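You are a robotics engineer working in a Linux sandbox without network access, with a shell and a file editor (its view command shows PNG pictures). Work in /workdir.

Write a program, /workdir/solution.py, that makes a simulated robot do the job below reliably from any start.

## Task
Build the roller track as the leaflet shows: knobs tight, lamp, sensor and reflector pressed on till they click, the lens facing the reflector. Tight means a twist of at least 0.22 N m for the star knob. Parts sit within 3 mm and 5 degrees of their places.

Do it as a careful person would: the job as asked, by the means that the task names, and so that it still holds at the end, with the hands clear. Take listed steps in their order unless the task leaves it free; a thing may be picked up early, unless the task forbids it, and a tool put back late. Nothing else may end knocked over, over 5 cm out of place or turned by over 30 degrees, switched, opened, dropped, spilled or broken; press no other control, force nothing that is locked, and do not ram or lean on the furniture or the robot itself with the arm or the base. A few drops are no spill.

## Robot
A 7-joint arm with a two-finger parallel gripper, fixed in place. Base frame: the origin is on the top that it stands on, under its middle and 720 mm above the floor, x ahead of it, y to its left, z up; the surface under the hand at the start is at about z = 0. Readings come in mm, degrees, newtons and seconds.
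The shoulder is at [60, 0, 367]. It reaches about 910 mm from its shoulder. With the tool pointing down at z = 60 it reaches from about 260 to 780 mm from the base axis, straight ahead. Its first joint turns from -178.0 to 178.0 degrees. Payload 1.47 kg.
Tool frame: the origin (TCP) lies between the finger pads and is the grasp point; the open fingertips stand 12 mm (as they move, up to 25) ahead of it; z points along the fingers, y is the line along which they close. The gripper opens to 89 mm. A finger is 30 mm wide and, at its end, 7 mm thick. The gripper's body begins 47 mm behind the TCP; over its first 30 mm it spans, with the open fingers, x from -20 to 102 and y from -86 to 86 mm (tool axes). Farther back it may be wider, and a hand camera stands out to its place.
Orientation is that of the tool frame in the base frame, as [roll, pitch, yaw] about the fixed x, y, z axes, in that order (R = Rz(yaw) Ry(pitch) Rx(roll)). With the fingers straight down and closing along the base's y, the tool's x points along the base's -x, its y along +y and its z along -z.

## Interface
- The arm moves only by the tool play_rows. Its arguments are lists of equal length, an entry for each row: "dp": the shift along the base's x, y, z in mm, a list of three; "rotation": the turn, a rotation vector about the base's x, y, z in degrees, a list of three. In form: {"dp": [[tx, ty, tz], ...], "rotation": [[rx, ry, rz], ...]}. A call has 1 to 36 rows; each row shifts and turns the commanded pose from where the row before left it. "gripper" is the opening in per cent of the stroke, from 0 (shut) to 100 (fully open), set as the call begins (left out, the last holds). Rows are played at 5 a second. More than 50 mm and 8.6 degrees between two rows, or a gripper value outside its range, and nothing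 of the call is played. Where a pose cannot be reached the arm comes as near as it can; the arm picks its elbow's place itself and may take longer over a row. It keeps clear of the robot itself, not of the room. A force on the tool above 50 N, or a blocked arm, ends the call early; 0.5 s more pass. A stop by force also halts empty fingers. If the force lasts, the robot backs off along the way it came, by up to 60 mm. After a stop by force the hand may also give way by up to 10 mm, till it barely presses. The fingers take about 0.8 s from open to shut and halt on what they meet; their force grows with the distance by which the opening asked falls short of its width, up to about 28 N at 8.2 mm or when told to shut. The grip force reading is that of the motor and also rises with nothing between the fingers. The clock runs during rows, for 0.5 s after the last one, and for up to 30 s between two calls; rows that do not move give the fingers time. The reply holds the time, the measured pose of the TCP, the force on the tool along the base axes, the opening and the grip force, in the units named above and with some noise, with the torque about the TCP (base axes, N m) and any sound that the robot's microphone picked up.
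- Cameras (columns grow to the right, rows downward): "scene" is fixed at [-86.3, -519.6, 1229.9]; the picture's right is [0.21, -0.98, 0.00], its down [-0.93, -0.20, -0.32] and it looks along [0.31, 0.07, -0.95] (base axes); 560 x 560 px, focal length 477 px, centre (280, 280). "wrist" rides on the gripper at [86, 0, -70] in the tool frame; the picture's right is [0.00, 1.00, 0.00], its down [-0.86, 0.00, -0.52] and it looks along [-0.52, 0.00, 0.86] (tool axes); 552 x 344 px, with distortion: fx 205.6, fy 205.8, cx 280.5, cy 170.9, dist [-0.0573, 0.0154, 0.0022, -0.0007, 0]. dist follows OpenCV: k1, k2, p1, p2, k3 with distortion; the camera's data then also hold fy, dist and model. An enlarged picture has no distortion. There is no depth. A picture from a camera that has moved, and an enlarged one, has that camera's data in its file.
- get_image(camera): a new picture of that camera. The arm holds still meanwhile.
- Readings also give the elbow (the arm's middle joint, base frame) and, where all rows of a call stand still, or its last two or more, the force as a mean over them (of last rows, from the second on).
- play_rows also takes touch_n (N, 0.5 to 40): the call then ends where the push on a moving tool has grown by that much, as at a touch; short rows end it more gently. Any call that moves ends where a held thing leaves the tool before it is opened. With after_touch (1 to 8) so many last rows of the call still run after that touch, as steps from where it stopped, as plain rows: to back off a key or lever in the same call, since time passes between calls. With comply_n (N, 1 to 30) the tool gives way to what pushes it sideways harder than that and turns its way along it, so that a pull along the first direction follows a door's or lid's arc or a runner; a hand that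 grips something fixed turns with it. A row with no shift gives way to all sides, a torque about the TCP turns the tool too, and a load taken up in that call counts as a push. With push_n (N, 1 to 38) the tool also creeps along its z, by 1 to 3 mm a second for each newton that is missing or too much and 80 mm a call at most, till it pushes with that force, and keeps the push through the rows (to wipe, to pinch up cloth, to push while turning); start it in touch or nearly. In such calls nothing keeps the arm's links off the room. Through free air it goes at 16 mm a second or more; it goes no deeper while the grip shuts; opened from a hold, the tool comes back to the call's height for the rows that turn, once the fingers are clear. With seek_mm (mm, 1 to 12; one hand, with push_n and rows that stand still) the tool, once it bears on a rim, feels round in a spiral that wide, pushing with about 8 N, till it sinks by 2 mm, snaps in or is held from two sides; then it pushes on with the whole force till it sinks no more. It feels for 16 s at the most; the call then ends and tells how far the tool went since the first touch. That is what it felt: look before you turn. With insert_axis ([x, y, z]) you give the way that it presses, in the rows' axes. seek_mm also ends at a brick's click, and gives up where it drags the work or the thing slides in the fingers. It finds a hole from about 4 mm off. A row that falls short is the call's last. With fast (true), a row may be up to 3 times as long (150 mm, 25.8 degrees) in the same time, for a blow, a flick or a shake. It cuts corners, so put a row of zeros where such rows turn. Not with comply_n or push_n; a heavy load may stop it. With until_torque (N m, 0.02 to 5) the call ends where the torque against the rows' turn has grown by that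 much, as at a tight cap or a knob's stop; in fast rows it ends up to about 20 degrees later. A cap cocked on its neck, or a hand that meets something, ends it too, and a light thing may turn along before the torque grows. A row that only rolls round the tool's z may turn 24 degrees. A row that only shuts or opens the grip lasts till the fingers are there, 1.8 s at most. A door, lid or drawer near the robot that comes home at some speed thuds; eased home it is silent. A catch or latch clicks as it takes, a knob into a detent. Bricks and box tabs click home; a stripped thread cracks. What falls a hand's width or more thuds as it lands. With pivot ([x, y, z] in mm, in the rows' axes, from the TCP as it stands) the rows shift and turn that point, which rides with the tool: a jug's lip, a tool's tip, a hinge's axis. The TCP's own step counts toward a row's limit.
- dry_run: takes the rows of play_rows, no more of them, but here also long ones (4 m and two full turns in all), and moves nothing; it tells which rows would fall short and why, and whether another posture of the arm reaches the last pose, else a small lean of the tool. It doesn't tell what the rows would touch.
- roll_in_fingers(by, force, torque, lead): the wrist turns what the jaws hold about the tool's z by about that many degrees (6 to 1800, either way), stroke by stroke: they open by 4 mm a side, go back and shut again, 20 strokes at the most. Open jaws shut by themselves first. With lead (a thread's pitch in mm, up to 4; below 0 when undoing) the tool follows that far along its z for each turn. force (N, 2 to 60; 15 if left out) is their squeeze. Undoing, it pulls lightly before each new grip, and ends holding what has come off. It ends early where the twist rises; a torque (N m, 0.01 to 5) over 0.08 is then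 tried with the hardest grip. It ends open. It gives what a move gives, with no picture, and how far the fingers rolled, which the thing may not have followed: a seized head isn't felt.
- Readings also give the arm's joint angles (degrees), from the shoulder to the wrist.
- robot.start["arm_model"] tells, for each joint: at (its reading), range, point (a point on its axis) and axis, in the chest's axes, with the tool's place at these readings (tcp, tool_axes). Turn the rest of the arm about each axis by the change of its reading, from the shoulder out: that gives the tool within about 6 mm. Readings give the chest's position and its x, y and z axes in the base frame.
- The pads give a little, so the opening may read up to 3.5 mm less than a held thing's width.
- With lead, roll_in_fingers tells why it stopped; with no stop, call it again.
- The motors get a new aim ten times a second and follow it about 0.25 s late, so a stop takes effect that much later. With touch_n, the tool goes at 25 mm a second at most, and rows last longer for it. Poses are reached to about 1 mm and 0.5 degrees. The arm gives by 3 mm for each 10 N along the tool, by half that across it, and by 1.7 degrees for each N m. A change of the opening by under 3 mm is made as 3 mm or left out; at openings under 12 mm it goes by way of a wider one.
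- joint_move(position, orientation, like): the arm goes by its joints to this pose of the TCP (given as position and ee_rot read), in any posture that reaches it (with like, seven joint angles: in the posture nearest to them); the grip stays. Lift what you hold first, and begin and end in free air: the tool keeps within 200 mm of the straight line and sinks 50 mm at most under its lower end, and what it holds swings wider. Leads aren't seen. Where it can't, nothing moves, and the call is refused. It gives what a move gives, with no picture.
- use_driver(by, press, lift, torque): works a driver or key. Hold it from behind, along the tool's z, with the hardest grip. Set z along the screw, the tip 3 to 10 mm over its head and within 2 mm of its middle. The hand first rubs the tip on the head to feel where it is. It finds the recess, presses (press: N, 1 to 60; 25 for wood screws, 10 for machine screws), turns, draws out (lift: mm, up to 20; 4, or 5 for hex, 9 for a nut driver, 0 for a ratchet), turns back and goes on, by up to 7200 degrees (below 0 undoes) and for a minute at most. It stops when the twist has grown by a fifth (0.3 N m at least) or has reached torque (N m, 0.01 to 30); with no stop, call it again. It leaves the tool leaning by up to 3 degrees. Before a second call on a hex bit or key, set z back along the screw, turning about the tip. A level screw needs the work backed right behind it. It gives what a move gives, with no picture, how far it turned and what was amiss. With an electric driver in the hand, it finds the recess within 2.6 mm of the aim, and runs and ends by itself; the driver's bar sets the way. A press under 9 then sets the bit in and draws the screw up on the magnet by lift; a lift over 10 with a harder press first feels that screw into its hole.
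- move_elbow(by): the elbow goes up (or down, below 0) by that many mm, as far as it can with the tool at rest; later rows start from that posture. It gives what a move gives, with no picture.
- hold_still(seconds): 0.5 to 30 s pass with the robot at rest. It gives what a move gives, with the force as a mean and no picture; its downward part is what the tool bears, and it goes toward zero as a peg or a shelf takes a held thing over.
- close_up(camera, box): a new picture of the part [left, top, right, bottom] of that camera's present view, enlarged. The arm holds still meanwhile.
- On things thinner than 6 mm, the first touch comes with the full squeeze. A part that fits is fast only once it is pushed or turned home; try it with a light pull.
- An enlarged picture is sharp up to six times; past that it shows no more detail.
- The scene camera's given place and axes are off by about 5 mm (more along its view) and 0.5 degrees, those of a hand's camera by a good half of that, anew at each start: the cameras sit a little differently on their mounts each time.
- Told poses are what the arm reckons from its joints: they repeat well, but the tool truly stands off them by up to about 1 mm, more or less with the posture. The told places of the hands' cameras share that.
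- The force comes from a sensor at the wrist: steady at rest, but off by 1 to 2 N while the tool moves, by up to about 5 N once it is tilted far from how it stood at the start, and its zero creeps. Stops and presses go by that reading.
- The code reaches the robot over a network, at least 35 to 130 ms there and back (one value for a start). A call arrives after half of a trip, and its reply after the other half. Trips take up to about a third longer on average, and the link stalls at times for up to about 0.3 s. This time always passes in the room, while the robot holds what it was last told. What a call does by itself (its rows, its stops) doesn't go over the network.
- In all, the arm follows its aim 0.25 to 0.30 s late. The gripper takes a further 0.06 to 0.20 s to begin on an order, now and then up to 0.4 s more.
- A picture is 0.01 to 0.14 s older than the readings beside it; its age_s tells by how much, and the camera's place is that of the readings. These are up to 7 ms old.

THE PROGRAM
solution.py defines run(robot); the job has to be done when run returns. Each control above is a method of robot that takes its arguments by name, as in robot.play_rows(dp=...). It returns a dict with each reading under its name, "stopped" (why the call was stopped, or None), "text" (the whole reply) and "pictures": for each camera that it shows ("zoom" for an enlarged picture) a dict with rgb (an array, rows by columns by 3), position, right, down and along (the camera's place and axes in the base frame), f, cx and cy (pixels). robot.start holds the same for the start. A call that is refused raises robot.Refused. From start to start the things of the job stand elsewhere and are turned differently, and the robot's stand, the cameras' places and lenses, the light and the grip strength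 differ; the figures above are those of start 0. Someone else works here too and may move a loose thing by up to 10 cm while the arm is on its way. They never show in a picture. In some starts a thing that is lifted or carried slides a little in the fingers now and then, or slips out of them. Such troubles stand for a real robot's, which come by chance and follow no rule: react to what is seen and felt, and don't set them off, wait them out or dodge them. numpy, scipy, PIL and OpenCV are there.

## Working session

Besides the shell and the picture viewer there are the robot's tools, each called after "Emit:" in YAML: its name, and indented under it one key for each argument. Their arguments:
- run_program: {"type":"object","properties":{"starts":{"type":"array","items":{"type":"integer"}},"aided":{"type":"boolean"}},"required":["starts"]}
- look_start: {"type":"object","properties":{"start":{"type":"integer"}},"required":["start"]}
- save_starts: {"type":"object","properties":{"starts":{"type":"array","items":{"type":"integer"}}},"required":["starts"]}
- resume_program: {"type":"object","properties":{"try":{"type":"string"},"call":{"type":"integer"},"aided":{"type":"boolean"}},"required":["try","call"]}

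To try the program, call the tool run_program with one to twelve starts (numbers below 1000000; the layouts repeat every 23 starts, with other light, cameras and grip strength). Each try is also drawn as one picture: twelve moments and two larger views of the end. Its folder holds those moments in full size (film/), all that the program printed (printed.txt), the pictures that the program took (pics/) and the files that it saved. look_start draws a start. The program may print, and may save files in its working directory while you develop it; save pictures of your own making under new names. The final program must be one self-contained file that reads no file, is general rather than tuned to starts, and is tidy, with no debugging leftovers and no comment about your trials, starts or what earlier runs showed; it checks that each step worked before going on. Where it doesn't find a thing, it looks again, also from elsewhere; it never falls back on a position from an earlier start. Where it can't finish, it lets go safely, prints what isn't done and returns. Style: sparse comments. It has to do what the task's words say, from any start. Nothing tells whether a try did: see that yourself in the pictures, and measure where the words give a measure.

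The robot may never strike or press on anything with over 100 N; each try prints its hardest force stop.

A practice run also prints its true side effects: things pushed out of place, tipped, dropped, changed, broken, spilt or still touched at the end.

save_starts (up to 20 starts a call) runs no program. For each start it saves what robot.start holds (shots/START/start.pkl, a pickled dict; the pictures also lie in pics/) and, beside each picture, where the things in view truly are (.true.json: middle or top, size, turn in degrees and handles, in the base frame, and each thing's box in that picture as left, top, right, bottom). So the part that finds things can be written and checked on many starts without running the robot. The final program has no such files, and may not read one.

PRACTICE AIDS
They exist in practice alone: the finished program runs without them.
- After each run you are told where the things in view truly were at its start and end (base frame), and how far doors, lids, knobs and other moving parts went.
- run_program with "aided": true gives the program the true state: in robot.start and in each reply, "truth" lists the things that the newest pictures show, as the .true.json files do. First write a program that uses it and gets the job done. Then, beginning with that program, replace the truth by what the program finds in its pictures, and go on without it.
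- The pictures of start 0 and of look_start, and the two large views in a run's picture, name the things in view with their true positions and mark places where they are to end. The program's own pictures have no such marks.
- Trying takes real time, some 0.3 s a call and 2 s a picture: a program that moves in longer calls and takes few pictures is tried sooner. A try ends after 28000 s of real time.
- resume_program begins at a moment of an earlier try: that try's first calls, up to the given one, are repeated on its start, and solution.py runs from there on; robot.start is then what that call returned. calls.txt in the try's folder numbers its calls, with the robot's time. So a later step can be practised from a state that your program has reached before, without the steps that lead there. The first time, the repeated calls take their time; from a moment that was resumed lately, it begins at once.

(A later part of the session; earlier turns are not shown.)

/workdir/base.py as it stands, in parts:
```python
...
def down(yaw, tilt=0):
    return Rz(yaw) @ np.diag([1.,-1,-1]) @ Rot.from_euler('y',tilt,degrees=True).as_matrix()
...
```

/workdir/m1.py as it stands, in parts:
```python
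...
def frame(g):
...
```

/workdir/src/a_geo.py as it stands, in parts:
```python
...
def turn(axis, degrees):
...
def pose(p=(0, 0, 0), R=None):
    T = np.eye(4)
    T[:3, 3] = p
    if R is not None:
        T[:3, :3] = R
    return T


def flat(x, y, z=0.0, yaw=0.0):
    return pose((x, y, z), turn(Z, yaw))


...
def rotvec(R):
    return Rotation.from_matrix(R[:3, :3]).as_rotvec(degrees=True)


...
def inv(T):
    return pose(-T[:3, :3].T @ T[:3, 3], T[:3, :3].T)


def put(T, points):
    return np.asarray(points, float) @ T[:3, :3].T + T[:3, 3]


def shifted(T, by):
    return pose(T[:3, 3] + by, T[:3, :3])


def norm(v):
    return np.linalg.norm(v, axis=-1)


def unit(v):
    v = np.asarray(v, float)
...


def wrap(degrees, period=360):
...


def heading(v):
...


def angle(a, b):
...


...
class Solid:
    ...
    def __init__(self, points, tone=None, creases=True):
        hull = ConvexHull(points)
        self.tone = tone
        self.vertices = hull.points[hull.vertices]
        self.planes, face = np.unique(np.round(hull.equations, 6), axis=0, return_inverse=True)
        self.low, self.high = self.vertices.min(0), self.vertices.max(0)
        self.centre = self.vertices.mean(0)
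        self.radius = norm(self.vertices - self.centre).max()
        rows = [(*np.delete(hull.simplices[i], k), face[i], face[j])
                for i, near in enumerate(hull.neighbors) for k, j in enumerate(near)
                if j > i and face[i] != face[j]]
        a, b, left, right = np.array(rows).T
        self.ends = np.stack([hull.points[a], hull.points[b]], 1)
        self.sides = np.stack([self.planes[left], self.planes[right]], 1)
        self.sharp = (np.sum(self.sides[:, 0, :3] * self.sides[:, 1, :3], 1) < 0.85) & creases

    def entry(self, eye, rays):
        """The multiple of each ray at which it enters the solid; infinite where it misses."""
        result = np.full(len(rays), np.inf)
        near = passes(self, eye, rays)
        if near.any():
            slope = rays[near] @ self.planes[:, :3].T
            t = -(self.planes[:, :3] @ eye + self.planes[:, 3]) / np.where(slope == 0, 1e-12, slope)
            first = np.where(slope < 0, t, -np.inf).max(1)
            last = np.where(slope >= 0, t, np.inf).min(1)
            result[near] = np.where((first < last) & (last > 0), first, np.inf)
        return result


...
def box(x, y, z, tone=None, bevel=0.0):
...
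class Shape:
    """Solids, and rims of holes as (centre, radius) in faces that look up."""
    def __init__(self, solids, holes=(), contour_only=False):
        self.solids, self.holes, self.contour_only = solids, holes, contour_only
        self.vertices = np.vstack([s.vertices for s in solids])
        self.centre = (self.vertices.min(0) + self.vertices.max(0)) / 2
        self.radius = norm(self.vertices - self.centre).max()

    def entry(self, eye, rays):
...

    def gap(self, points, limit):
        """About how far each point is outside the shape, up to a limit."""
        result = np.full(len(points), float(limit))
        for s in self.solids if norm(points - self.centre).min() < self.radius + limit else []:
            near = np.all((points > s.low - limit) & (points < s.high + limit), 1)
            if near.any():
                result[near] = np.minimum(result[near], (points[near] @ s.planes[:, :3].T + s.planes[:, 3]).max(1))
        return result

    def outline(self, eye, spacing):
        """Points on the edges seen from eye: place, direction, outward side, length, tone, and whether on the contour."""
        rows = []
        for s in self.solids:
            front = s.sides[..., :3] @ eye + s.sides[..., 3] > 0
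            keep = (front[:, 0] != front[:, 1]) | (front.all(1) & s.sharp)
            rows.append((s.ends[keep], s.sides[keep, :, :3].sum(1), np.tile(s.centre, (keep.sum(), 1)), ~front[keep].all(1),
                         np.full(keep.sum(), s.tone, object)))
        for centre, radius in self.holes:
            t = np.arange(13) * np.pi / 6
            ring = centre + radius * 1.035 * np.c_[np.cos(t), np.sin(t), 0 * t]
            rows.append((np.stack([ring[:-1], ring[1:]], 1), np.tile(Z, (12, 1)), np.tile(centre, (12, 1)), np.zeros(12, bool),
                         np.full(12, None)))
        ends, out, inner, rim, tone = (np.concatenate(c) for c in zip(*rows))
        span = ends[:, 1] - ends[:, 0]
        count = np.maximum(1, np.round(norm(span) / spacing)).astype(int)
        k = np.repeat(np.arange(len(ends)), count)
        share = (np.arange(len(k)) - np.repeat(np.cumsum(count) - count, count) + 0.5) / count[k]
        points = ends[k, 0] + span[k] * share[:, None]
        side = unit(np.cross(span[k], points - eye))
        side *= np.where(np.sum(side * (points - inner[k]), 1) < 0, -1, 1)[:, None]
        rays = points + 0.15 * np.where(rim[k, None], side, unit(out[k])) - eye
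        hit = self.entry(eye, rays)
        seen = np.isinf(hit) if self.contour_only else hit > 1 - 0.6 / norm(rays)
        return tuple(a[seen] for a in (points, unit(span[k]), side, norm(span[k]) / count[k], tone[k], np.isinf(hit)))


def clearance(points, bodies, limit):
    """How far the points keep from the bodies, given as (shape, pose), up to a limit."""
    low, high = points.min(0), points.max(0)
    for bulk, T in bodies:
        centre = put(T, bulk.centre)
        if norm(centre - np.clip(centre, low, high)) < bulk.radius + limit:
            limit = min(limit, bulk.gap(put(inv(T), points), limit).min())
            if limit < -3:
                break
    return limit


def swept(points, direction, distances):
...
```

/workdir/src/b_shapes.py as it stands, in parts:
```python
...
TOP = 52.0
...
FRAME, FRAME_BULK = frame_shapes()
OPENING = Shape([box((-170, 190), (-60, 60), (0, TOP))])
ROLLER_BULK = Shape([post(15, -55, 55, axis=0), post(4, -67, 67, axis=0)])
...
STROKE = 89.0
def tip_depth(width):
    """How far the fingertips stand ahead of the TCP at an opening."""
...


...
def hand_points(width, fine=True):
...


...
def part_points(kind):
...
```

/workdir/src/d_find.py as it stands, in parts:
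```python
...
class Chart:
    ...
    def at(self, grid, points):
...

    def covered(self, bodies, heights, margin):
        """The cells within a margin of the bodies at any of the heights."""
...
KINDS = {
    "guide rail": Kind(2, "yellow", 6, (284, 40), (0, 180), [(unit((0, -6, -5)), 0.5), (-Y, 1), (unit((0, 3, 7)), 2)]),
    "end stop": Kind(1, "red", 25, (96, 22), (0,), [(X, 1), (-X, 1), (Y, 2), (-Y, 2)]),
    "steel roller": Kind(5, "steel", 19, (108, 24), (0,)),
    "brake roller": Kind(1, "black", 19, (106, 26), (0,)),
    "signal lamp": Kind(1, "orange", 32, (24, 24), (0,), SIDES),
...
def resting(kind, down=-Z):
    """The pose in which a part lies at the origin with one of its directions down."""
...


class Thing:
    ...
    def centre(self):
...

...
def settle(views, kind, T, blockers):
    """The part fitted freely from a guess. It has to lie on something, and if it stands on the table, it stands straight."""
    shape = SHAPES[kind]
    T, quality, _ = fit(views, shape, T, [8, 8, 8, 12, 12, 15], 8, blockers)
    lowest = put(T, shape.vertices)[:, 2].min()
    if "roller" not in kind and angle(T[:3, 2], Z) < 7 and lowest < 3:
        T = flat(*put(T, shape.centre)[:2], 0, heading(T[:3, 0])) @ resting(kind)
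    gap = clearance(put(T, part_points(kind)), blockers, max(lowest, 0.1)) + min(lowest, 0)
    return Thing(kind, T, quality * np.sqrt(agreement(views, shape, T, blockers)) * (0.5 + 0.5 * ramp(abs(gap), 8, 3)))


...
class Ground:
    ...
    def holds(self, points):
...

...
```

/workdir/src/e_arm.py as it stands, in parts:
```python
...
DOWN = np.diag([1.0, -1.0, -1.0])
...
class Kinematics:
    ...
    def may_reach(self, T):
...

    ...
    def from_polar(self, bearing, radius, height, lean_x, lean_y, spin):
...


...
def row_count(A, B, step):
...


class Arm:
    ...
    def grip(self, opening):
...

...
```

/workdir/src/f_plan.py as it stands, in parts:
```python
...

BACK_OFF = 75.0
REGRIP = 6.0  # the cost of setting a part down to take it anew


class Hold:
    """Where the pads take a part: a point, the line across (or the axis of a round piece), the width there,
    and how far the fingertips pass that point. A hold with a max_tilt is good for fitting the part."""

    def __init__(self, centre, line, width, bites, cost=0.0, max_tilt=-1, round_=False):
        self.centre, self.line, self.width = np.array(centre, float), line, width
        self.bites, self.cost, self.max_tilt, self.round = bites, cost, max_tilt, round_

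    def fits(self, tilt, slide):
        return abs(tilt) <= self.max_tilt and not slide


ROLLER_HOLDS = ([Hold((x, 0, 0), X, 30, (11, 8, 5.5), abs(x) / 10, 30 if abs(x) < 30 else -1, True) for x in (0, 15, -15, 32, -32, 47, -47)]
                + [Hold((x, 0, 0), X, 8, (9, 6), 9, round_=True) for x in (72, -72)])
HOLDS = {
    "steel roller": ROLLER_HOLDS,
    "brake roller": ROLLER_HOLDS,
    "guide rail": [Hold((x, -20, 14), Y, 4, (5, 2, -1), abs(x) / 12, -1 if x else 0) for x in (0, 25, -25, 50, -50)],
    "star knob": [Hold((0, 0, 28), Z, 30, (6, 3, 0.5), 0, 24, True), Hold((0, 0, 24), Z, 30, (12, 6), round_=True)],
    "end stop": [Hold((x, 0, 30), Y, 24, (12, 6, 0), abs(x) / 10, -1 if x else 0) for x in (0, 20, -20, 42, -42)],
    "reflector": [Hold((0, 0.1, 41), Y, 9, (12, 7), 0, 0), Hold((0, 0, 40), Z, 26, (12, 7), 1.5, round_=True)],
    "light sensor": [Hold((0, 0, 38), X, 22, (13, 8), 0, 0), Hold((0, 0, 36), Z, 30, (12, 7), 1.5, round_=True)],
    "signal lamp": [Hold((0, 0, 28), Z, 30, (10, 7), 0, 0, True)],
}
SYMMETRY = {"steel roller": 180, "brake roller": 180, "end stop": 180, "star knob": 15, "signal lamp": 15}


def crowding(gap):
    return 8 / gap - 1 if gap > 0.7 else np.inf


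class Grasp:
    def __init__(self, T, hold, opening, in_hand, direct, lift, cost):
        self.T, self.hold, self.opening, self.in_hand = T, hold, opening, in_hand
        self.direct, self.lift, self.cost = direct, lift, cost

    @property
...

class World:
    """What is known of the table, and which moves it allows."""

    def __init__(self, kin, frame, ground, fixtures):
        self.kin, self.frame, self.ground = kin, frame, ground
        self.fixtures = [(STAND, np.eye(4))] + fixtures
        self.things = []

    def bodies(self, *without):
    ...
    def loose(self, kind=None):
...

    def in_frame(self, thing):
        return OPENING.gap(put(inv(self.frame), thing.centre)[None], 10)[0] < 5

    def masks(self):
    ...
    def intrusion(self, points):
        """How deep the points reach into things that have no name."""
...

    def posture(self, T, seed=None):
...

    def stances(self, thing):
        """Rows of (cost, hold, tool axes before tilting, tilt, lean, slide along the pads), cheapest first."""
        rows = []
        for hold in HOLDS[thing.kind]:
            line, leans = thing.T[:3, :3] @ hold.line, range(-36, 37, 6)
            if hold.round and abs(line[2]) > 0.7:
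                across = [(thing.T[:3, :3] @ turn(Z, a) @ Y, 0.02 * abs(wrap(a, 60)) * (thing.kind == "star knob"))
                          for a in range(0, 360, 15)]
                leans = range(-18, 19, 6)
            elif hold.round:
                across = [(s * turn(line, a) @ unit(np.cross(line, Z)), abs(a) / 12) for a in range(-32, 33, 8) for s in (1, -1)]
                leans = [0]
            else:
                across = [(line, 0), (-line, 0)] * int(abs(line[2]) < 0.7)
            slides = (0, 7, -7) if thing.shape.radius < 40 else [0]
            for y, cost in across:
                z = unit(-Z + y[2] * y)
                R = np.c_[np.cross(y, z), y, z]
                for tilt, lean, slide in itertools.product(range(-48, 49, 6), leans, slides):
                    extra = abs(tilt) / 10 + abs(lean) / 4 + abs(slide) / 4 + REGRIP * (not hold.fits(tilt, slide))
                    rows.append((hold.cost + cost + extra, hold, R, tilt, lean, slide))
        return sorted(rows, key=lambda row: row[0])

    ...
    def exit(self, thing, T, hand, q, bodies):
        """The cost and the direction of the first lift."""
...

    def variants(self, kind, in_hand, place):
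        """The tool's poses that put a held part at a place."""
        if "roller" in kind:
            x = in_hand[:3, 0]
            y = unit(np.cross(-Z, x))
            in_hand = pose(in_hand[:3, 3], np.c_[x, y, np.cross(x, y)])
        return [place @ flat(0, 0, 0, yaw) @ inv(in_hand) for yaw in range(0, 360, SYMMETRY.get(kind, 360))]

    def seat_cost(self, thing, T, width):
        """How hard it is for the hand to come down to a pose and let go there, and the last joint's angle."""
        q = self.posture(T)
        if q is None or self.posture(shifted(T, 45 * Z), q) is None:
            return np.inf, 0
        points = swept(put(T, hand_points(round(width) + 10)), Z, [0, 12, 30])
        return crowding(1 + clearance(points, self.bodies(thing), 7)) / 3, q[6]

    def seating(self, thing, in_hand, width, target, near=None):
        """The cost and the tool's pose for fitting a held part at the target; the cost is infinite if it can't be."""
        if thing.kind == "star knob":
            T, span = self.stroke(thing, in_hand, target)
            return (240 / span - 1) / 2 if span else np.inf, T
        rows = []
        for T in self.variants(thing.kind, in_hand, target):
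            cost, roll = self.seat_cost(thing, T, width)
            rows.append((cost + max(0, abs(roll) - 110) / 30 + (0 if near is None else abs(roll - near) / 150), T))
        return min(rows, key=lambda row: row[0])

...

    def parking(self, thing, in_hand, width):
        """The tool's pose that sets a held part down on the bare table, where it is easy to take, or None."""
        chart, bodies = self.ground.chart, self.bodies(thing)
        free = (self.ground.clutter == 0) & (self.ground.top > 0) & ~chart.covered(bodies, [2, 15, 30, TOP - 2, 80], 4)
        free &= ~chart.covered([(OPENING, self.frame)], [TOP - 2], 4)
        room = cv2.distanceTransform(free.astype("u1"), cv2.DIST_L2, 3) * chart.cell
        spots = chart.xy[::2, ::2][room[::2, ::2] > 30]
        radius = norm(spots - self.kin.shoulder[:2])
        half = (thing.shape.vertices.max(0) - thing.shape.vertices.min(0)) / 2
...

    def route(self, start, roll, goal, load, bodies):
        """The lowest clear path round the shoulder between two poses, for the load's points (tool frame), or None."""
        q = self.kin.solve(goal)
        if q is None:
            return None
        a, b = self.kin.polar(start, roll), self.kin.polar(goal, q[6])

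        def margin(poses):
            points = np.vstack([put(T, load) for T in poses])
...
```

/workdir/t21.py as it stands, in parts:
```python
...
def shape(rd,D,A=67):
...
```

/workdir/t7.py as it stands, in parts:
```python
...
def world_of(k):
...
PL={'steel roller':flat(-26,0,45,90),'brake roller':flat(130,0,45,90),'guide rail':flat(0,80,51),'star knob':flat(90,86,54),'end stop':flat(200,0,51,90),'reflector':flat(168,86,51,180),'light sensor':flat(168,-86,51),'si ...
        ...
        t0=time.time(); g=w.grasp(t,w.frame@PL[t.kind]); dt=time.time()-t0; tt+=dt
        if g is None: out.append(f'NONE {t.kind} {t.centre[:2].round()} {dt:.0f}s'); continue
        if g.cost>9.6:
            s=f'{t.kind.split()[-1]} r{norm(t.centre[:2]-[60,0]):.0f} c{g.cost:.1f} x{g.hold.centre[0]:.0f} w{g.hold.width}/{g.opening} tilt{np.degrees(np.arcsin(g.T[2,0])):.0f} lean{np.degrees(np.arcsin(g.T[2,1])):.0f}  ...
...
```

Emit:
run_program:
  starts: [0,4]
  aided: true

```text
start 0: the program ran to its end; ended at 33 s after 19 calls; force stops 0; side effects: none; picture: runs/016_start0/film.png
truly, at the start (base frame, mm): steel roller middle [63.0, -297.0, 15.0], turned 29.0 degrees; steel roller middle [195.0, -17.0, 21.0], turned -90.0 degrees; steel roller middle [195.0, -79.0, 21.0], turned -90.0 degrees; steel roller middle [428.0, 110.0, 15.0], turned 74.0 degrees; steel roller middle [351.0, -17.0, 21.0], turned -90.0 degrees; brake roller middle [351.0, -79.0, 21.0], turned -90.0 degrees; guide rail middle [356.0, -370.0, 11.0], turned -90.0 degrees; guide rail middle [422.0, -752.0, 11.0], turned -142.0 degrees; end stop middle [171.0, -669.0, 23.0], turned -72.0 degrees; star knob middle [233.0, -309.0, 18.0], turned -79.0 degrees; star knob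 middle [-42.0, -552.0, 18.0], turned 148.0 degrees; star knob middle [66.0, -405.0, 18.0], turned -145.0 degrees; star knob middle [76.0, -483.0, 18.0], turned 144.0 degrees; light sensor middle [232.0, -375.0, 25.0], turned -17.0 degrees; reflector middle [579.0, -490.0, 27.0], turned 94.0 degrees; signal lamp middle [244.0, -781.0, 26.0], turned -93.0 degrees
truly, at the end (base frame, mm): steel roller middle [63.0, -297.0, 15.0], turned 29.0 degrees; steel roller middle [195.0, -17.0, 21.0], turned -90.0 degrees; steel roller middle [195.0, -79.0, 21.0], turned -90.0 degrees; steel roller middle [351.0, -17.0, 21.0], turned -90.0 degrees; brake roller middle [351.0, -79.0, 21.0], turned -90.0 degrees; guide rail middle [390.0, -373.0, 11.0], turned -88.0 degrees; guide rail middle [422.0, -752.0, 11.0], turned -142.0 degrees; end stop middle [171.0, -669.0, 23.0], turned -72.0 degrees; star knob middle [233.0, -309.0, 18.0], turned -79.0 degrees; star knob middle [-42.0, -552.0, 18.0], turned 148.0 degrees; star knob middle [66.0, -405.0, 18.0], turned -145.0 degrees; star knob middle [76.0, -483.0, 18.0], turned 144.0 degrees; light sensor middle [232.0, -375.0, 25.0], turned -17.0 degrees; reflector middle [579.0, -490.0, 27.0], turned 94.0 degrees; signal lamp middle [244.0, -781.0, 26.0], turned -93.0 degrees; leaflet middle [549.0, -223.0, 133.0], turned -89.0 degrees
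rail [([356.0, -370.0, 11.0], -90.0, 0), ([356.0, -370.0, 11.0], -90.0, 0)]
touch [ 368.2 -370.4   28.3] 27.258639865002145 [-0.5 -0.4  0.2]
push [ 368.2 -370.2   28.3] [-1.29  0.68  3.11]
drag [ 384.9 -370.7   28.3] [-1.9  0.2  3.2]
rail [([373.0, -371.0, 11.0], -90.0, 0), ([373.0, -371.0, 11.0], -90.0, 0)]
touch [ 386.1 -370.4   28.3] 27.258639865002145 [-0.2  0.6  1. ]
push [ 386.1 -370.4   28.3] [-2.22  1.8   8.02]
drag [ 403.1 -372.4   28.2] [-2.8  0.1 10. ]
rail [([390.0, -373.0, 11.0], -88.0, 0), ([390.0, -373.0, 11.0], -88.0, 0)]

start 4: the program ran to its end; ended at 35 s after 19 calls; force stops 0; side effects: none; picture: runs/016_start4/film.png
truly, at the start (base frame, mm): steel roller middle [245.0, 95.0, 21.0], turned -90.0 degrees; steel roller middle [58.0, -196.0, 15.0], turned -55.0 degrees; steel roller middle [324.0, -83.0, 15.0], turned 90.0 degrees; steel roller middle [420.0, 142.0, 20.0], turned 4.0 degrees; steel roller middle [401.0, 33.0, 21.0], turned -90.0 degrees; brake roller middle [287.0, -222.0, 15.0], turned -25.0 degrees; guide rail middle [428.0, -272.0, 11.0], turned -96.0 degrees; guide rail middle [431.0, -637.0, 11.0], turned -169.0 degrees; end stop middle [86.0, -664.0, 23.0], turned 82.0 degrees; star knob middle [106.0, -332.0, 18.0], turned 27.0 degrees; star knob middle [93.0, -475.0, 18.0], turned 107.0 degrees; star knob middle [312.0, -453.0, 18.0], turned -113.0 degrees; star knob middle [314.0, -354.0, 18.0], turned -129.0 degrees; light sensor middle [231.0, -725.0, 25.0], turned -108.0 degrees; reflector middle [232.0, -588.0, 27.0], turned -170.0 degrees; signal lamp middle [360.0, -766.0, 26.0], turned 22.0 degrees
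truly, at the end (base frame, mm): steel roller middle [245.0, 95.0, 21.0], turned -90.0 degrees; steel roller middle [58.0, -196.0, 15.0], turned -55.0 degrees; steel roller middle [363.0, -83.0, 15.0], turned 90.0 degrees; steel roller middle [401.0, 33.0, 21.0], turned -90.0 degrees; brake roller middle [287.0, -222.0, 15.0], turned -25.0 degrees; guide rail middle [428.0, -272.0, 11.0], turned -96.0 degrees; guide rail middle [431.0, -637.0, 11.0], turned -169.0 degrees; end stop middle [86.0, -664.0, 23.0], turned 82.0 degrees; star knob middle [106.0, -332.0, 18.0], turned 27.0 degrees; star knob middle [93.0, -475.0, 18.0], turned 107.0 degrees; star knob middle [312.0, -453.0, 18.0], turned -113.0 degrees; star knob middle [314.0, -354.0, 18.0], turned -129.0 degrees; light sensor middle [231.0, -725.0, 25.0], turned -108.0 degrees; reflector middle [232.0, -588.0, 27.0], turned -170.0 degrees; signal lamp middle [360.0, -766.0, 26.0], turned 22.0 degrees; leaflet middle [597.0, -202.0, 133.0], turned -90.0 degrees
roller [([324.0, -83.0, 15.0], 90.0, 79), ([401.0, 33.0, 21.0], -90.0, 0), ([324.0, -83.0, 15.0], 90.0, 79), ([401.0, 33.0, 21.0], -90.0, 0)]
touch [345.1 -83.1  53.7] 54.258639865002145 [-0.3  0.1  0.4]
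push [345.1 -83.   53.7] [-0.83  0.25  3.32]
drag [375.5 -83.   53.7] [-0.1 -0.1  0. ]
roller [([336.0, -83.0, 15.0], 89.0, 79), ([401.0, 33.0, 21.0], -90.0, 0), ([336.0, -83.0, 15.0], 89.0, 79), ([401.0, 33.0, 21.0], -90.0, 0)]
touch [375.6 -82.8  53.7] 54.258639865002145 [-0.1 -0.1  0.4]
push [375.6 -82.9  53.6] [-2.21  0.54  7.46]
drag [405.  -83.   53.4] [-3.8 -0.7 10.1]
roller [([363.0, -83.0, 15.0], 90.0, 79), ([401.0, 33.0, 21.0], -90.0, 0), ([363.0, -83.0, 15.0], 90.0, 79), ([401.0, 33.0, 21.0], -90.0, 0)]
```

```bash
cd /workdir && cp -r src src_bak1 && python3 - <<'E'
import re
p='src/f_plan.py'; s=open(p).read()

a=s.index('BACK_OFF = 75.0'); b=s.index('class World:')
s=s[:a]+'''BACK_OFF = 75.0
REGRIP, DRAG, RIGHTING = 6.0, 7.0, 12.0  # the costs of setting a part down anew, of dragging it, and of each turn toward upright
STEEPEST = 52.0


class Hold:
    """Where the pads take a part: a point, the line across (or the axis of a round piece), the width there,
    and how far the fingertips pass that point. A hold with a max_tilt is good for fitting the part."""

    def __init__(self, centre, line, width, bites, cost=0.0, max_tilt=-1, round_=False):
        self.centre, self.line, self.width = np.array(centre, float), line, width
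        self.bites, self.cost, self.max_tilt, self.round = bites, cost, max_tilt, round_


ROLLER_HOLDS = [Hold((x, 0, 0), X, 30, (11, 8, 5.5), abs(x) / 10, 30 if abs(x) < 30 else -1, True)
                for x in (0, 15, -15, 32, -32, 47, -47)]
HOLDS = {
    "steel roller": ROLLER_HOLDS,
    "brake roller": ROLLER_HOLDS,
    "guide rail": [Hold((x, -20, 14), Y, 4, (5, 2, -1), abs(x) / 12, -1 if x else 0) for x in (0, 25, -25, 50, -50)]
    + [Hold((x, 12, 1.5), Z, 3, (8, 4), abs(x) / 12) for x in (0, 40, -40)],
    "star knob": [Hold((0, 0, 28), Z, 30, (6, 3, 0.5), 0, 24, True), Hold((0, 0, 24), Z, 30, (12, 6), 0.5, round_=True),
                  Hold((0, 0, 9), Z, 16, (6, 3), round_=True)],
    "end stop": [Hold((x, 0, 30), Y, 24, (12, 6, 0), abs(x) / 10, -1 if x else 0) for x in (0, 20, -20, 42, -42)]
    + [Hold((x, 0, 22.5), Z, 45, (8, 4), 1) for x in (15, -15)],
    "reflector": [Hold((0, 0.1, 41), Y, 9, (12, 7, 3), 0, 0), Hold((0, 0, 36), X, 30, (12, 7, 3), 1),
                  Hold((0, 0, 40), Z, 26, (12, 7), 2.5, round_=True)],
    "light sensor": [Hold((0, 0, 38), X, 22, (13, 8, 3), 0, 0), Hold((0, 1.8, 33), Y, 35, (12, 7, 3), 1),
                     Hold((0, 0, 36), Z, 30, (12, 7), 2.5, round_=True)],
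    "signal lamp": [Hold((0, 0, 28), Z, 30, (10, 7, 4), 0, 0, True)],
}
SYMMETRY = {"steel roller": 180, "brake roller": 180, "end stop": 180, "star knob": 15, "signal lamp": 15}


def crowding(gap):
    return 8 / gap - 1 if gap > 0.7 else np.inf


def tool_poses(kind, in_hand, place):
    """The tool's poses that put a held part at a place."""
    in_hand = unrolled(in_hand, -Z) if "roller" in kind else in_hand
    return [place @ flat(0, 0, 0, yaw) @ inv(in_hand) for yaw in range(0, 360, SYMMETRY.get(kind, 360))]


class Grasp:
    """The tool's pose and opening for taking a part, and the rest on which the part can then be set down."""

    def __init__(self, T, hold, opening, in_hand, direct, rest, lift, cost):
        self.T, self.hold, self.opening, self.in_hand = T, hold, opening, in_hand
        self.direct, self.rest, self.lift, self.cost = direct, rest, lift, cost

    @property
    def above(self):
        return shifted(self.T, -BACK_OFF * self.T[:3, 2])


'''+s[b:]

s=s.replace('''        return OPENING.gap(put(inv(self.frame), thing.centre)[None], 10)[0] < 5
''','''        return clearance(put(thing.T, part_points(thing.kind)), [(FRAME_SPACE, self.frame)], 1) < 0

    def missing(self, kind):
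        return KINDS[kind].count - sum(t.kind == kind for t in self.things)
''')

a=s.index('    def stances(self'); b=s.index('    def entry(self')
s=s[:a]+'''    def viewpoints(self, point):
        """Tool poses from which the camera sees a point from three sides."""
        offset, bodies = point - self.kin.shoulder, self.bodies()
        for spin in (-115, 0, 115):
            for lean, distance in itertools.product((0, 18, -18, 34, 48), (140, 200)):
                T = self.kin.from_polar(heading(offset), norm(offset[:2]), point[2], 0, -lean, spin) @ pose((25, 0, -distance))
                if self.posture(T) is not None and clearance(put(T, hand_points(STROKE, False)), bodies, 20) >= 20:
                    yield T
                    break

    def stances(self, thing):
        """Rows of (cost, hold, tool axes, lean, slide along the pads, whether good for fitting, rest), cheapest first."""
        rows, axes, level = [], thing.T[:3, :3], thing.rest[1]
        slides = (0, 7, -7, 12, -12) if level else (0, 7, -7) if thing.shape.radius < 40 else [0]
        for hold in HOLDS[thing.kind]:
            line, leans = axes @ hold.line, range(-36, 37, 6)
            if hold.round and abs(line[2]) > 0.7:
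                across = [(axes @ turn(Z, a) @ Y, 0.06 * abs(wrap(a, 60)) * (thing.kind == "star knob")) for a in range(0, 360, 15)]
                leans = range(-18, 19, 6)
            elif hold.round:
                across = [(s * turn(line, a) @ unit(np.cross(line, Z)), abs(a) / 12) for a in range(-32, 33, 8) for s in (1, -1)]
                leans = [0]
            else:
                across = [(line, 0), (-line, 0)] * int(abs(line[2]) < 0.7)
            for (y, cost), tilt in itertools.product(across, range(-180, 180, 6)):
                z = unit(np.cross(y, np.cross(y, axes @ (Z + 0.001 * X))))
                R = np.c_[np.cross(y, z), y, z] @ turn(Y, tilt)
                slant = angle(R[:, 2], -Z + y[2] * y)
                if slant > STEEPEST:
                    continue
                rests = [rest for rest in KINDS[thing.kind].rests if angle(R[:, 2] @ axes, rest[0]) < STEEPEST]
                rest = min(rests + [(-axes[2], level + 0.01)], key=lambda rest: rest[1])
                cost += hold.cost + slant / 10 + RIGHTING * rest[1] + 4 * abs(y @ axes @ rest[0]) * (level > 0)
                for lean, slide in itertools.product(leans, slides):
                    fits = abs(tilt) <= hold.max_tilt and not slide
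                    rows.append((cost + abs(lean) / 4 + abs(slide) / 4 + REGRIP * (not fits), hold, R, lean, slide, fits, rest))
        return sorted(rows, key=lambda row: row[0])

    def grasp(self, thing, target=None, ignore=(), near=None, worst=30.0):
        """The best way to take a thing; direct if it can be fitted at the target in that grip."""
        bodies = [b for b in self.bodies(thing, *ignore) if norm(put(b[1], b[0].centre) - thing.centre) < b[0].radius + 380]
        best, seats = None, {}
        worst += RIGHTING * thing.rest[1]
        for cost, hold, R, lean, slide, fits, rest in self.stances(thing):
            if cost >= worst:
                break
            square, hand = pose(put(thing.T, hold.centre), R), hand_points(round(hold.width))
            if near is not None:
                cost += min(norm(rotvec(square @ inv(near))) / 100, 0.8)
            for bite in hold.bites:
                offset = pose((slide, 0, bite - tip_depth(hold.width)))
                T, in_hand = square @ pose(R=turn(X, lean)) @ offset, inv(square @ offset) @ thing.T
                shut = put(T, hand)
                drop = max(0, 1.9 - put(tool_poses(thing.kind, in_hand, resting(thing.kind, rest[0]))[0], hand)[:, 2].min())
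                total = cost + (hold.bites[0] - bite) / 4 + drop / 2 + 5 * sum(row_count(T, failed, 10) < 1.5 for failed in thing.failed)
                if total >= worst or shut[:, 2].min() < 1.9 or drop > 6 or not self.kin.may_reach(T):
                    continue
                if clearance(hand, [(thing.shape, in_hand)], 0) < -2.6:
                    continue
                direct = fits and target is not None
                if direct:
                    key = id(hold), bite, in_hand[2, :3].round(2).tobytes() if hold.round else in_hand.round(1).tobytes()
                    if key not in seats:
                        seats[key] = self.seating(thing, in_hand, hold.width, target)[0]
                    direct, total = seats[key] < REGRIP, total + min(seats[key], REGRIP)
                fit_cost, opening = self.entry(thing, T, hold.width, bodies, worst - total)
                if opening is None:
                    continue
                q = self.posture(T)
                if q is None or self.posture(shifted(T, -BACK_OFF * T[:3, 2]), q) is None:
                    break
                lift_cost, lift = self.exit(thing, T, shut, q, bodies)
                total += fit_cost + lift_cost + max(0, abs(q[6]) - 130) / 30 + min(self.intrusion(shut), 80) / 10
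                if total < worst:
                    worst, best = total, Grasp(T, hold, opening, in_hand, direct, rest, lift, total)
        return best

'''+s[b:]

a=s.index('    def variants(self'); b=s.index('    def seat_cost(self')
s=s[:a]+'''    def fingertip(self, thing, shift):
        """The tool's pose with the shut fingertips on top of a thing, from which they can drag it by a shift, or None."""
        bodies, hand = self.bodies(thing), hand_points(0)
        spots = [(0, 12, 3), (0, 18, 3)] if thing.kind == "guide rail" else [(x, 0, thing.shape.vertices[:, 2].max()) for x in (0, 25, -25)]
        for lean, spot, yaw in itertools.product((0, 15, 30), put(thing.T, spots), (90, 270, 0, 180)):
            R = turn(unit(np.cross(spot - self.kin.shoulder, Z)), lean) @ turn(Z, heading(thing.T[:3, 0]) + yaw) @ DOWN
            T = pose(spot, R) @ pose((0, 0, -tip_depth(0)))
            T = shifted(T, Z * (spot[2] - put(T, hand)[:, 2].min()))
            points = swept(swept(put(T, hand), shift, np.linspace(0, 1, 5)), Z, [0, 25, 50])
            if clearance(points, bodies, 4) > 3 and all(self.posture(shifted(T, s + h * Z)) is not None for s in (0, shift) for h in (0, 50)):
                return T
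        return None

    def drag(self, thing, target, worst):
        """The tool's pose and the shift that best drag a long thing to where it is easier to grip, or None."""
        if thing.shape.radius < 40 or thing.T[2, 2] < 0.99:
            return None
        bodies, body, best = self.bodies(thing), put(thing.T, part_points(thing.kind)), None
        needed = clearance(body, bodies, 1) - 2
        for yaw in range(0, 360, 30) if thing.kind == "guide rail" else (0, 180, 8, 188, -8, 172, 16, 196, -16, 164):
            direction = turn(Z, heading(thing.T[:3, 0]) + yaw) @ X
            for distance in (25, 45, 70, 100):
                cost, moved = DRAG + distance / 40, Thing(thing.kind, shifted(thing.T, distance * direction))
                points = swept(body, direction, np.arange(5, distance + 6, 5))
                if cost >= worst or clearance(points, bodies, 1) < needed or not self.ground.holds(points).all():
                    break
                grasp = self.grasp(moved, target, [thing], worst=min(worst - cost, 14))
                T = grasp and self.fingertip(thing, distance * direction)
                if T is not None:
                    worst, best = cost + grasp.cost - 0.3, (T, distance * direction)
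        return best

    def obstacle(self, thing, target, worst):
        """The loose neighbour whose removal would make a thing much easier to take, or None."""
        body = put(thing.T, part_points(thing.kind))
        gaps = {other: clearance(body, [(other.bulk, other.T)], 70) for other in self.loose() if other is not thing}
        for other in sorted(gaps, key=gaps.get)[:3]:
            if gaps[other] < 70 and self.grasp(thing, target, [other], worst=min(worst - 14, 12)) and self.grasp(other, worst=14):
                return other
        return None

'''+s[b:]
s=s.replace('self.variants(','tool_poses(')

a=s.index('    def parking(self'); b=s.index('    def route(self')
s=s[:a]+'''    def parking(self, thing, in_hand, grasp):
        """The tool's pose that sets a held part down on the bare table, where it is easy to take, and the part's; or None."""
        chart, bodies = self.ground.chart, self.bodies(thing)
        free = (self.ground.clutter == 0) & (self.ground.top > 0) & ~chart.covered(bodies, [2, 15, 30, TOP - 2, 80], 4)
        free &= ~chart.covered([(FRAME_SPACE, self.frame)], [TOP + 2], 4)
        room = cv2.distanceTransform(free.astype("u1"), cv2.DIST_L2, 3) * chart.cell
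        spots = chart.xy[::2, ::2][room[::2, ::2] > 30]
        radius = norm(spots - self.kin.shoulder[:2])
        lying = resting(thing.kind, grasp.rest[0])
        half = np.abs(put(lying, thing.shape.vertices)[:, :2]).max(0)
        spine = np.outer(np.linspace(-1, 1, 9), half - half.min())
        rows = []
        for yaw in range(0, 360, 15):
            least = chart.at(room, spots[:, None] + spine @ turn(Z, yaw)[:2, :2].T).min(1) - half.min()
            cost = (np.clip(60 - least, 0, None) / 8 + (norm(spots - thing.centre[:2]) + norm(spots - self.frame[:2, 3])) / 300
                    + np.clip(np.abs(radius - 470) - 130, 0, None) / 15)
            rows += [(cost[k], flat(*spots[k], 0, yaw) @ lying) for k in np.argsort(cost)[:400:10] if least[k] > 12]
        best, tried = (np.inf, None), 0
        for cost, place in sorted(rows, key=lambda row: row[0]):
            if cost >= best[0] or tried > 40:
                break
            T = tool_poses(thing.kind, in_hand, place)[0]
            q = self.posture(T)
            if q is None or self.posture(shifted(T, BACK_OFF * Z), q) is None or self.posture(T @ pose((0, 0, -BACK_OFF)), q) is None:
                continue
            hand = put(T, hand_points(round(grasp.hold.width) + 20, False))
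            points = np.vstack([swept(hand, Z, [0, 30, BACK_OFF]), swept(hand, -T[:3, 2], [30, BACK_OFF])])
            cost += 3 * crowding(clearance(points, bodies, 20) / 2.5) + abs(q[6]) / 150 + self.intrusion(hand) / 10
            if cost < best[0] - 0.2:
                tried += 1
                cost += 20 * (self.grasp(Thing(thing.kind, place), ignore=[thing], worst=5) is None)
                best = min(best, (cost, (T, place)), key=lambda row: row[0])
        return best[1]

'''+s[b:]
open(p,'w').write(s)

p='src/b_shapes.py'; s=open(p).read()
s=s.replace('OPENING = Shape([box((-170, 190), (-60, 60), (0, TOP))])','FRAME_SPACE = Shape([box((-165, 183), (-55, 55), (0, TOP)), box((-190, 214), (-104, 104), (TOP, 200))])')
open(p,'w').write(s)

p='src/a_geo.py'; s=open(p).read()
s=s.replace('''def norm(v):''','''def unrolled(T, up):
    """A pose rolled about its x axis till its z axis points up as far as it can."""
    x = T[:3, 0]
    y = unit(np.cross(up, x))
    return pose(T[:3, 3], np.c_[x, y, np.cross(x, y)])


def norm(v):''')
open(p,'w').write(s)

p='src/d_find.py'; s=open(p).read()
s=s.replace('''    if "roller" not in kind and angle(T[:3, 2], Z) < 7 and lowest < 3:
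''','''    if "roller" in kind:
        T = unrolled(T, Z)
    elif angle(T[:3, 2], Z) < 7 and lowest < 3:
''')
open(p,'w').write(s)
E
sed -i 's/P=w.parking(t,g.in_hand,g.hold.width); s+=f. park {None if P is None else P\[:2,3\].round()}/P=w.parking(t,g.in_hand,g); s+=f'"'"' park {None if P is None else P[1][:2,3].round()}/' t7.py
python3 - <<'E'
s=open('/workdir/t7.py').read()
s=s.replace("        if g is None: out.append(f'NONE {t.kind} {t.centre[:2].round()} {dt:.0f}s'); continue\n        if g.cost>9.6:",
"""        if g is None or g.cost>DRAG+1:
            t0=time.time(); d=w.drag(t,w.frame@PL[t.kind],g.cost if g else 40); out.append(f'drag {t.kind} {d and d[1].round()} {d and d[0][:3,2].round(2)} {time.time()-t0:.1f}s')
        if g is None: out.append(f'NONE {t.kind} {t.centre[:2].round()} {dt:.0f}s'); continue
        if g.cost>8:""")
open('/workdir/t7.py','w').write(s)
E
export OMP_NUM_THREADS=1; (python3 t7.py 'range(0,5)' > tmp/o1.txt 2>&1 & python3 t7.py 'range(5,12)' > tmp/o2.txt 2>&1; wait); cat tmp/o1.txt tmp/o2.txt
```

```text
0 51s
   drag steel roller None None 4.6s
   roller r136 c10.0 x0 w30/52 tilt-18 lean0 9.2s park [ -47. -330.] 1.1s
   drag steel roller None None 11.4s
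   roller r156 c10.5 x0 w30/52 tilt-18 lean0 11.0s park [ -47. -330.] 1.2s
   drag guide rail [ 39. -22.   0.] [ 0.  0. -1.] 4.6s
   rail r474 c17.4 x0 w4/13 tilt0 lean-36 5.2s
   drag reflector None None 0.0s
   reflector r714 c9.7 x0 w26/48 tilt-12 lean0 1.2s park [  73. -580.] 1.3s
   drag signal lamp None None 0.0s
   lamp r802 c8.3 x0 w30/52 tilt24 lean0 1.1s park [  73. -590.] 1.3s
1 22s
   drag end stop [-24.  97.   0.] [ 0.21 -0.46 -0.87] 2.3s
   stop r817 c9.5 x0 w24/46 tilt-36 lean0 0.2s park [  83. -491.] 0.6s
   drag light sensor None None 0.0s
   sensor r460 c10.4 x0 w30/62 tilt-6 lean0 2.2s park [ 103. -413.] 0.9s
2 31s
   drag steel roller None None 57.8s
   NONE steel roller [272. -78.] 5s
   drag steel roller None None 19.2s
   roller r188 c8.8 x0 w30/52 tilt-12 lean0 8.0s park [  23. -351.] 1.7s
3 13s
   drag end stop [ 43. -13.   0.] [ 0.  0. -1.] 2.5s
   stop r517 c11.9 x42 w24/46 tilt-0 lean0 1.1s park [  43. -391.] 0.6s
4 62s
   drag steel roller [100.  -0.   0.] [ 0.  0. -1.] 47.1s
   NONE steel roller [324. -83.] 4s
   drag star knob None None 0.0s
   knob r518 c8.7 x0 w30/39 tilt-0 lean-12 47.6s
   drag signal lamp None None 0.0s
   lamp r823 c8.9 x0 w30/52 tilt30 lean0 1.4s park [ 134. -570.] 0.9s
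5 15s
   
6 19s
   drag guide rail None None 3.4s
   rail r807 c12.4 x0 w4/18 tilt0 lean-36 0.3s
7 22s
   
8 16s
   drag reflector None None 0.0s
   reflector r497 c8.5 x0 w9/31 tilt0 lean0 1.3s park [  93. -349.] 1.3s
9 23s
   drag guide rail None None 2.7s
   rail r800 c9.7 x0 w4/36 tilt24 lean0 0.2s park [   3. -370.] 0.4s
   drag signal lamp None None 0.0s
   lamp r806 c8.3 x0 w30/52 tilt24 lean0 1.2s park [  93. -350.] 1.1s
10 16s
   
11 19s
   drag brake roller [68. 16.  0.] [ 0.  0. -1.] 25.8s
   roller r293 c15.8 x-47 w30/39 tilt0 lean8 8.1s park [544. 220.] 2.7s
   drag guide rail None None 2.5s
   rail r791 c8.8 x0 w4/36 tilt18 lean0 0.1s park [ -16. -550.] 0.3s
```

```bash
cd /workdir && cat > t24.py <<'E'
from t7 import *
import cProfile,pstats
w=world_of(4); t=[t for t in w.things if t.kind=='star knob' and abs(t.centre[1]+453)<5][0]
pr=cProfile.Profile(); pr.enable(); g=w.grasp(t,w.frame@PL[t.kind]); pr.disable()
print(g.cost,g.hold.centre,g.T[:3,2],len(hand_points(30)),len(hand_points(30,False)))
pstats.Stats(pr).sort_stats('cumtime').print_stats(14)
E
OMP_NUM_THREADS=1 python3 t24.py | cut -c1-150 | grep -v '^$'; nproc
```

```text
8.66126110883988 [ 0.  0. 28.] [ 0.21 -0.03 -0.98] 1293 373
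         21593236 function calls (21593228 primitive calls) in 56.520 seconds
   Ordered by: cumulative time
   List reduced from 185 to 14 due to restriction <14>
   ncalls  tottime  percall  cumtime  percall filename:lineno(function)
        1    0.137    0.137   56.520   56.520 /workdir/src/f_plan.py:131(grasp)
      321    0.004    0.000   39.084    0.122 /workdir/src/f_plan.py:243(seating)
      321    0.023    0.000   39.080    0.122 /workdir/src/f_plan.py:254(stroke)
     7704    0.067    0.000   38.881    0.005 /workdir/src/f_plan.py:235(seat_cost)
    32174    0.598    0.000   36.632    0.001 /workdir/src/a_geo.py:198(clearance)
    51373   12.206    0.000   29.079    0.001 /workdir/src/a_geo.py:162(gap)
  1291531   17.869    0.000   17.869    0.000 {method 'reduce' of 'numpy.ufunc' objects}
    14746    0.170    0.000   14.092    0.001 /workdir/src/f_plan.py:86(posture)
    14746    1.603    0.000   11.086    0.001 /workdir/src/e_arm.py:33(solve)
     4594    0.082    0.000    9.897    0.002 /workdir/src/f_plan.py:170(entry)
    64033    2.888    0.000    6.352    0.000 /workdir/src/e_arm.py:21(forward)
   350161    0.315    0.000    4.894    0.000 /workdir/src/a_geo.py:68(norm)
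2
```

```bash
cd /workdir && python3 - <<'E'
p='src/a_geo.py'; s=open(p).read()
a=s.index('    def gap(self'); b=s.index('    def outline(')
s=s[:a]+'''    def gap(self, points, limit):
        """About how far each point is outside the shape, up to a limit."""
        result, columns = np.full(len(points), float(limit)), points.T.copy()
        low, high = self.boxes[0] - limit, self.boxes[1] + limit
        for k in np.flatnonzero(np.all((low < columns.max(1)) & (high > columns.min(1)), 1)):
            near = np.all((columns > low[k, :, None]) & (columns < high[k, :, None]), 0)
            if near.any():
                planes = self.solids[k].planes
                result[near] = np.minimum(result[near], (planes[:, :3] @ columns[:, near] + planes[:, 3:]).max(0))
        return result

'''+s[b:]
s=s.replace('''        self.vertices = np.vstack([s.vertices for s in solids])
''','''        self.vertices = np.vstack([s.vertices for s in solids])
        self.boxes = np.array([[s.vertices.min(0) for s in solids], [s.vertices.max(0) for s in solids]])
''')
s=s.replace('''        self.low, self.high = self.vertices.min(0), self.vertices.max(0)
''','')
s=s.replace('''    low, high = points.min(0), points.max(0)
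    for bulk, T in bodies:
        centre = put(T, bulk.centre)
        if norm(centre - np.clip(centre, low, high)) < bulk.radius + limit:
            limit = min(limit, bulk.gap(put(inv(T), points), limit).min())
''','''    columns = points.T.copy()
    low, high = columns.min(1), columns.max(1)
    for bulk, T in bodies:
        centre = put(T, bulk.centre)
        if norm(np.maximum(np.maximum(low - centre, centre - high), 0)) < bulk.radius + limit:
            limit = min(limit, bulk.gap((T[:3, :3].T @ (columns - T[:3, 3:])).T, limit).min())
''')
s=s.replace('''    return np.linalg.norm(v, axis=-1)''','''    return np.sqrt(np.einsum("...i,...i", v, v))''')
open(p,'w').write(s)

p='src/f_plan.py'; s=open(p).read()
a=s.index('            square, hand = pose(put(thing.T'); b=s.index('                q = self.posture(T)\n                if q is None or self.posture(shifted(T, -BACK_OFF')
s=s[:a]+'''            square, hand = pose(put(thing.T, hold.centre), R), hand_points(round(hold.width))
            if near is not None:
                cost += min(angle(R[:, 0], near[:3, 0]) / 100, 0.8)
            for bite in hold.bites:
                offset = pose((slide, 0, bite - tip_depth(hold.width)))
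                T, in_hand = square @ pose(R=turn(X, lean)) @ offset, inv(square @ offset) @ thing.T
                total = cost + (hold.bites[0] - bite) / 4 + 5 * sum(row_count(T, failed, 10) < 1.5 for failed in thing.failed)
                if total >= worst or not self.kin.may_reach(T):
                    continue
                shut = put(T, hand)
                if shut[:, 2].min() < 1.9 or total + crowding(clearance(shut[::5], bodies, 8)) >= worst:
                    continue
                drop = max(0, 1.9 - put(tool_poses(thing.kind, in_hand, resting(thing.kind, rest[0]))[0], hand)[:, 2].min())
                if drop > 6 or clearance(hand, [(thing.shape, in_hand)], 0) < -2.6:
                    continue
                total += drop / 2
                direct = fits and target is not None
                if direct:
                    key = id(hold), bite, *(in_hand[:3, :3] @ hold.line if hold.round else in_hand.ravel()).round(2)
                    if key not in seats:
                        seats[key] = self.seating(thing, in_hand, hold.width, target)[0]
                    direct, total = seats[key] < REGRIP, total + min(seats[key], REGRIP)
                fit_cost, opening = self.entry(thing, T, hold.width, bodies, worst - total) if total < worst else (0, None)
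                if opening is None:
                    continue
'''+s[b:]
s=s.replace('''        for yaw in range(0, 360, 30) if thing.kind == "guide rail" else (0, 180, 8, 188, -8, 172, 16, 196, -16, 164):
            direction = turn(Z, heading(thing.T[:3, 0]) + yaw) @ X
''','''        along, square = heading(thing.T[:3, 0]), heading(self.frame[:3, 0])
        for yaw in [along, along + 180, *(square + np.arange(0, 360, 30))]:
            direction = turn(Z, yaw) @ X
            if thing.kind != "guide rail" and abs(wrap(yaw - along, 180)) > 20:
                continue
''')
s=s.replace('worst=min(worst - cost, 14))','worst=min(worst - cost, 18))')
open(p,'w').write(s)
E
OMP_NUM_THREADS=1 python3 t24.py | cut -c1-150 | grep -v '^$' | head -16;  export OMP_NUM_THREADS=1; (python3 t7.py 'range(0,4)' > tmp/o1.txt 2>&1 & python3 t7.py '[4,6,9,11]' > tmp/o2.txt 2>&1; wait); cat tmp/o1.txt tmp/o2.txt
```

```text
8.661261108839792 [ 0.  0. 28.] [ 0.21 -0.03 -0.98] 1293 373
         5095641 function calls (5095633 primitive calls) in 6.551 seconds
   Ordered by: cumulative time
   List reduced from 193 to 14 due to restriction <14>
   ncalls  tottime  percall  cumtime  percall filename:lineno(function)
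        1    0.082    0.082    6.551    6.551 /workdir/src/f_plan.py:131(grasp)
     9483    0.452    0.000    2.622    0.000 /workdir/src/a_geo.py:200(clearance)
       33    0.000    0.000    2.216    0.067 /workdir/src/f_plan.py:249(seating)
       33    0.003    0.000    2.215    0.067 /workdir/src/f_plan.py:260(stroke)
      792    0.008    0.000    2.191    0.003 /workdir/src/f_plan.py:241(seat_cost)
     1525    0.022    0.000    1.704    0.001 /workdir/src/f_plan.py:86(posture)
    21546    0.779    0.000    1.536    0.000 /workdir/src/a_geo.py:162(gap)
     1525    0.202    0.000    1.349    0.001 /workdir/src/e_arm.py:33(solve)
        1    0.105    0.105    1.168    1.168 /workdir/src/f_plan.py:103(stances)
      342    0.070    0.000    1.016    0.003 /workdir/src/f_plan.py:173(entry)
0 16s
   drag steel roller None None 0.0s
   roller r136 c10.0 x0 w30/52 tilt-18 lean0 1.7s park [ -47. -330.] 1.1s
   drag steel roller None None 4.4s
   roller r156 c10.5 x0 w30/52 tilt-18 lean0 2.2s park [ -47. -330.] 1.3s
   drag guide rail [ 39. -23.   0.] [ 0.  0. -1.] 4.5s
   rail r474 c17.4 x0 w4/13 tilt0 lean-36 1.3s
   drag reflector None None 0.0s
   reflector r714 c9.7 x0 w26/48 tilt-12 lean0 0.4s park [  73. -580.] 0.7s
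   drag signal lamp None None 0.0s
   lamp r802 c8.3 x0 w30/52 tilt24 lean0 0.3s park [  73. -590.] 0.8s
1 11s
   drag end stop None None 0.9s
   stop r817 c9.5 x0 w24/46 tilt-36 lean0 0.1s park [  83. -491.] 0.4s
   drag light sensor None None 0.0s
   sensor r460 c10.4 x0 w30/62 tilt-6 lean0 0.6s park [ 103. -413.] 0.7s
2 12s
   drag steel roller [100.  -0.   0.] [ 0.  0. -1.] 19.2s
   NONE steel roller [272. -78.] 1s
   drag steel roller None None 7.9s
   roller r188 c8.8 x0 w30/52 tilt-12 lean0 1.8s park [  23. -351.] 1.7s
3 8s
   drag end stop None None 0.8s
   stop r517 c11.9 x42 w24/46 tilt-0 lean0 0.3s park [  43. -391.] 0.4s
4 15s
   drag steel roller [100.  -0.   0.] [ 0.  0. -1.] 19.1s
   NONE steel roller [324. -83.] 2s
   drag star knob None None 0.0s
   knob r518 c8.7 x0 w30/39 tilt-0 lean-12 4.4s
   drag signal lamp None None 0.0s
   lamp r823 c8.9 x0 w30/52 tilt30 lean0 0.3s park [ 134. -570.] 0.8s
6 10s
   drag guide rail None None 2.9s
   rail r807 c12.4 x0 w4/18 tilt0 lean-36 0.2s
9 10s
   drag guide rail None None 2.6s
   rail r800 c9.7 x0 w4/36 tilt24 lean0 0.1s park [   3. -370.] 0.2s
   drag signal lamp None None 0.0s
   lamp r806 c8.3 x0 w30/52 tilt24 lean0 0.3s park [  93. -350.] 0.9s
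11 10s
   drag brake roller [68. 16.  0.] [ 0.  0. -1.] 11.9s
   roller r293 c15.8 x-47 w30/39 tilt0 lean8 1.7s park [544. 220.] 2.4s
   drag guide rail None None 2.8s
   rail r791 c8.8 x0 w4/36 tilt18 lean0 0.1s park [ -16. -550.] 0.2s
```

```bash
cd /workdir && grep -h "left the\|slipped\|leaves" runs/015_start*/log.txt | cut -c1-330 | head -4; grep -h "w[0-4]\.[0-9]/" runs/015_start1/log.txt | grep -o "w[0-9.-]*/[0-9.]*" | sort | uniq -c | sort -rn | head -12; grep -h "gripper': 0.0" runs/015_start[12]/log.txt | grep -o "w[0-9.-]*/[0-9.]*" | tr '\n' ' '
```

```text
    . 271.9 play_ [0.0 0.0 75.0] {} p[246.3 93.7 111.2] r[-180.0 6.0 0.3] F[-0.4 -0.1 -0.4] T[0.0 -0.03 -0.01] w0.0/18.5 q[-3 -18 37 175 31 27 4] stopped in row 8: the held thing left the tool; the commanded pose is now the measured one {'stopped in row 8': 'the held thing left the tool; the commanded pose is now the measured on
TROUBLE the steel roller slipped out
    . 191.6 play_ [-369.4 -486.3 -25.8] {} p[195.6 -467.1 119.6] r[-179.9 0.6 -73.1] F[0.0 0.2 0.0] T[-0.02 0.0 0.0] w0.0/22.3 q[-28 34 -47 122 39 41 -28] stopped in row 17: the held thing left the tool; the commanded pose is now the measured one {'stopped in row 17': 'the held thing left the tool; the commanded pose is now the 
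TROUBLE the steel roller slipped out
      5 w4.0/22.0
      3 w4.0/21.9
      3 w4.0/21.8
      1 w4.0/22.6
      1 w4.0/22.4
      1 w4.0/22.3
      1 w4.0/22.2
      1 w4.0/21.7
      1 w0.0/18.5
      1 w0.0/18.3
w29.6/24.4 w9.2/23.8 w30.0/23.5 w30.0/23.3 w29.6/24.3 w30.0/23.9 w29.2/24.0 w29.6/24.1 w29.2/24.2 w6.7/23.5 w4.0/21.8 w32.3/23.9 w31.9/24.0 w30.0/24.2 w30.0/24.0 w33.6/24.0 w33.2/24.1 w32.3/24.0 w31.5/24.3 w23.9/23.7 w23.9/23.8 w9.2/23.8 w33.6/23.7 w22.1/24.3 w30.0/24.0 w24.1/28.2 w30.1/28.3 w30.1/28.2 w8.0/28.3 w7.7/27.8 w29.0/27.7 w30.1/28.3 w29.7/27.7 w29.7/27.5 w29.7/27.8 w3.8/25.9 w5.6/26.8 w30.1/27.6 w30.1/28.2 w30.1/28.0 w30.1/27.4 w30.1/28.2 w30.1/28.1 w31.1/27.6 w30.1/28.1 w24.1/27.7 w8.8/27.7 w22.0/27.6 
```

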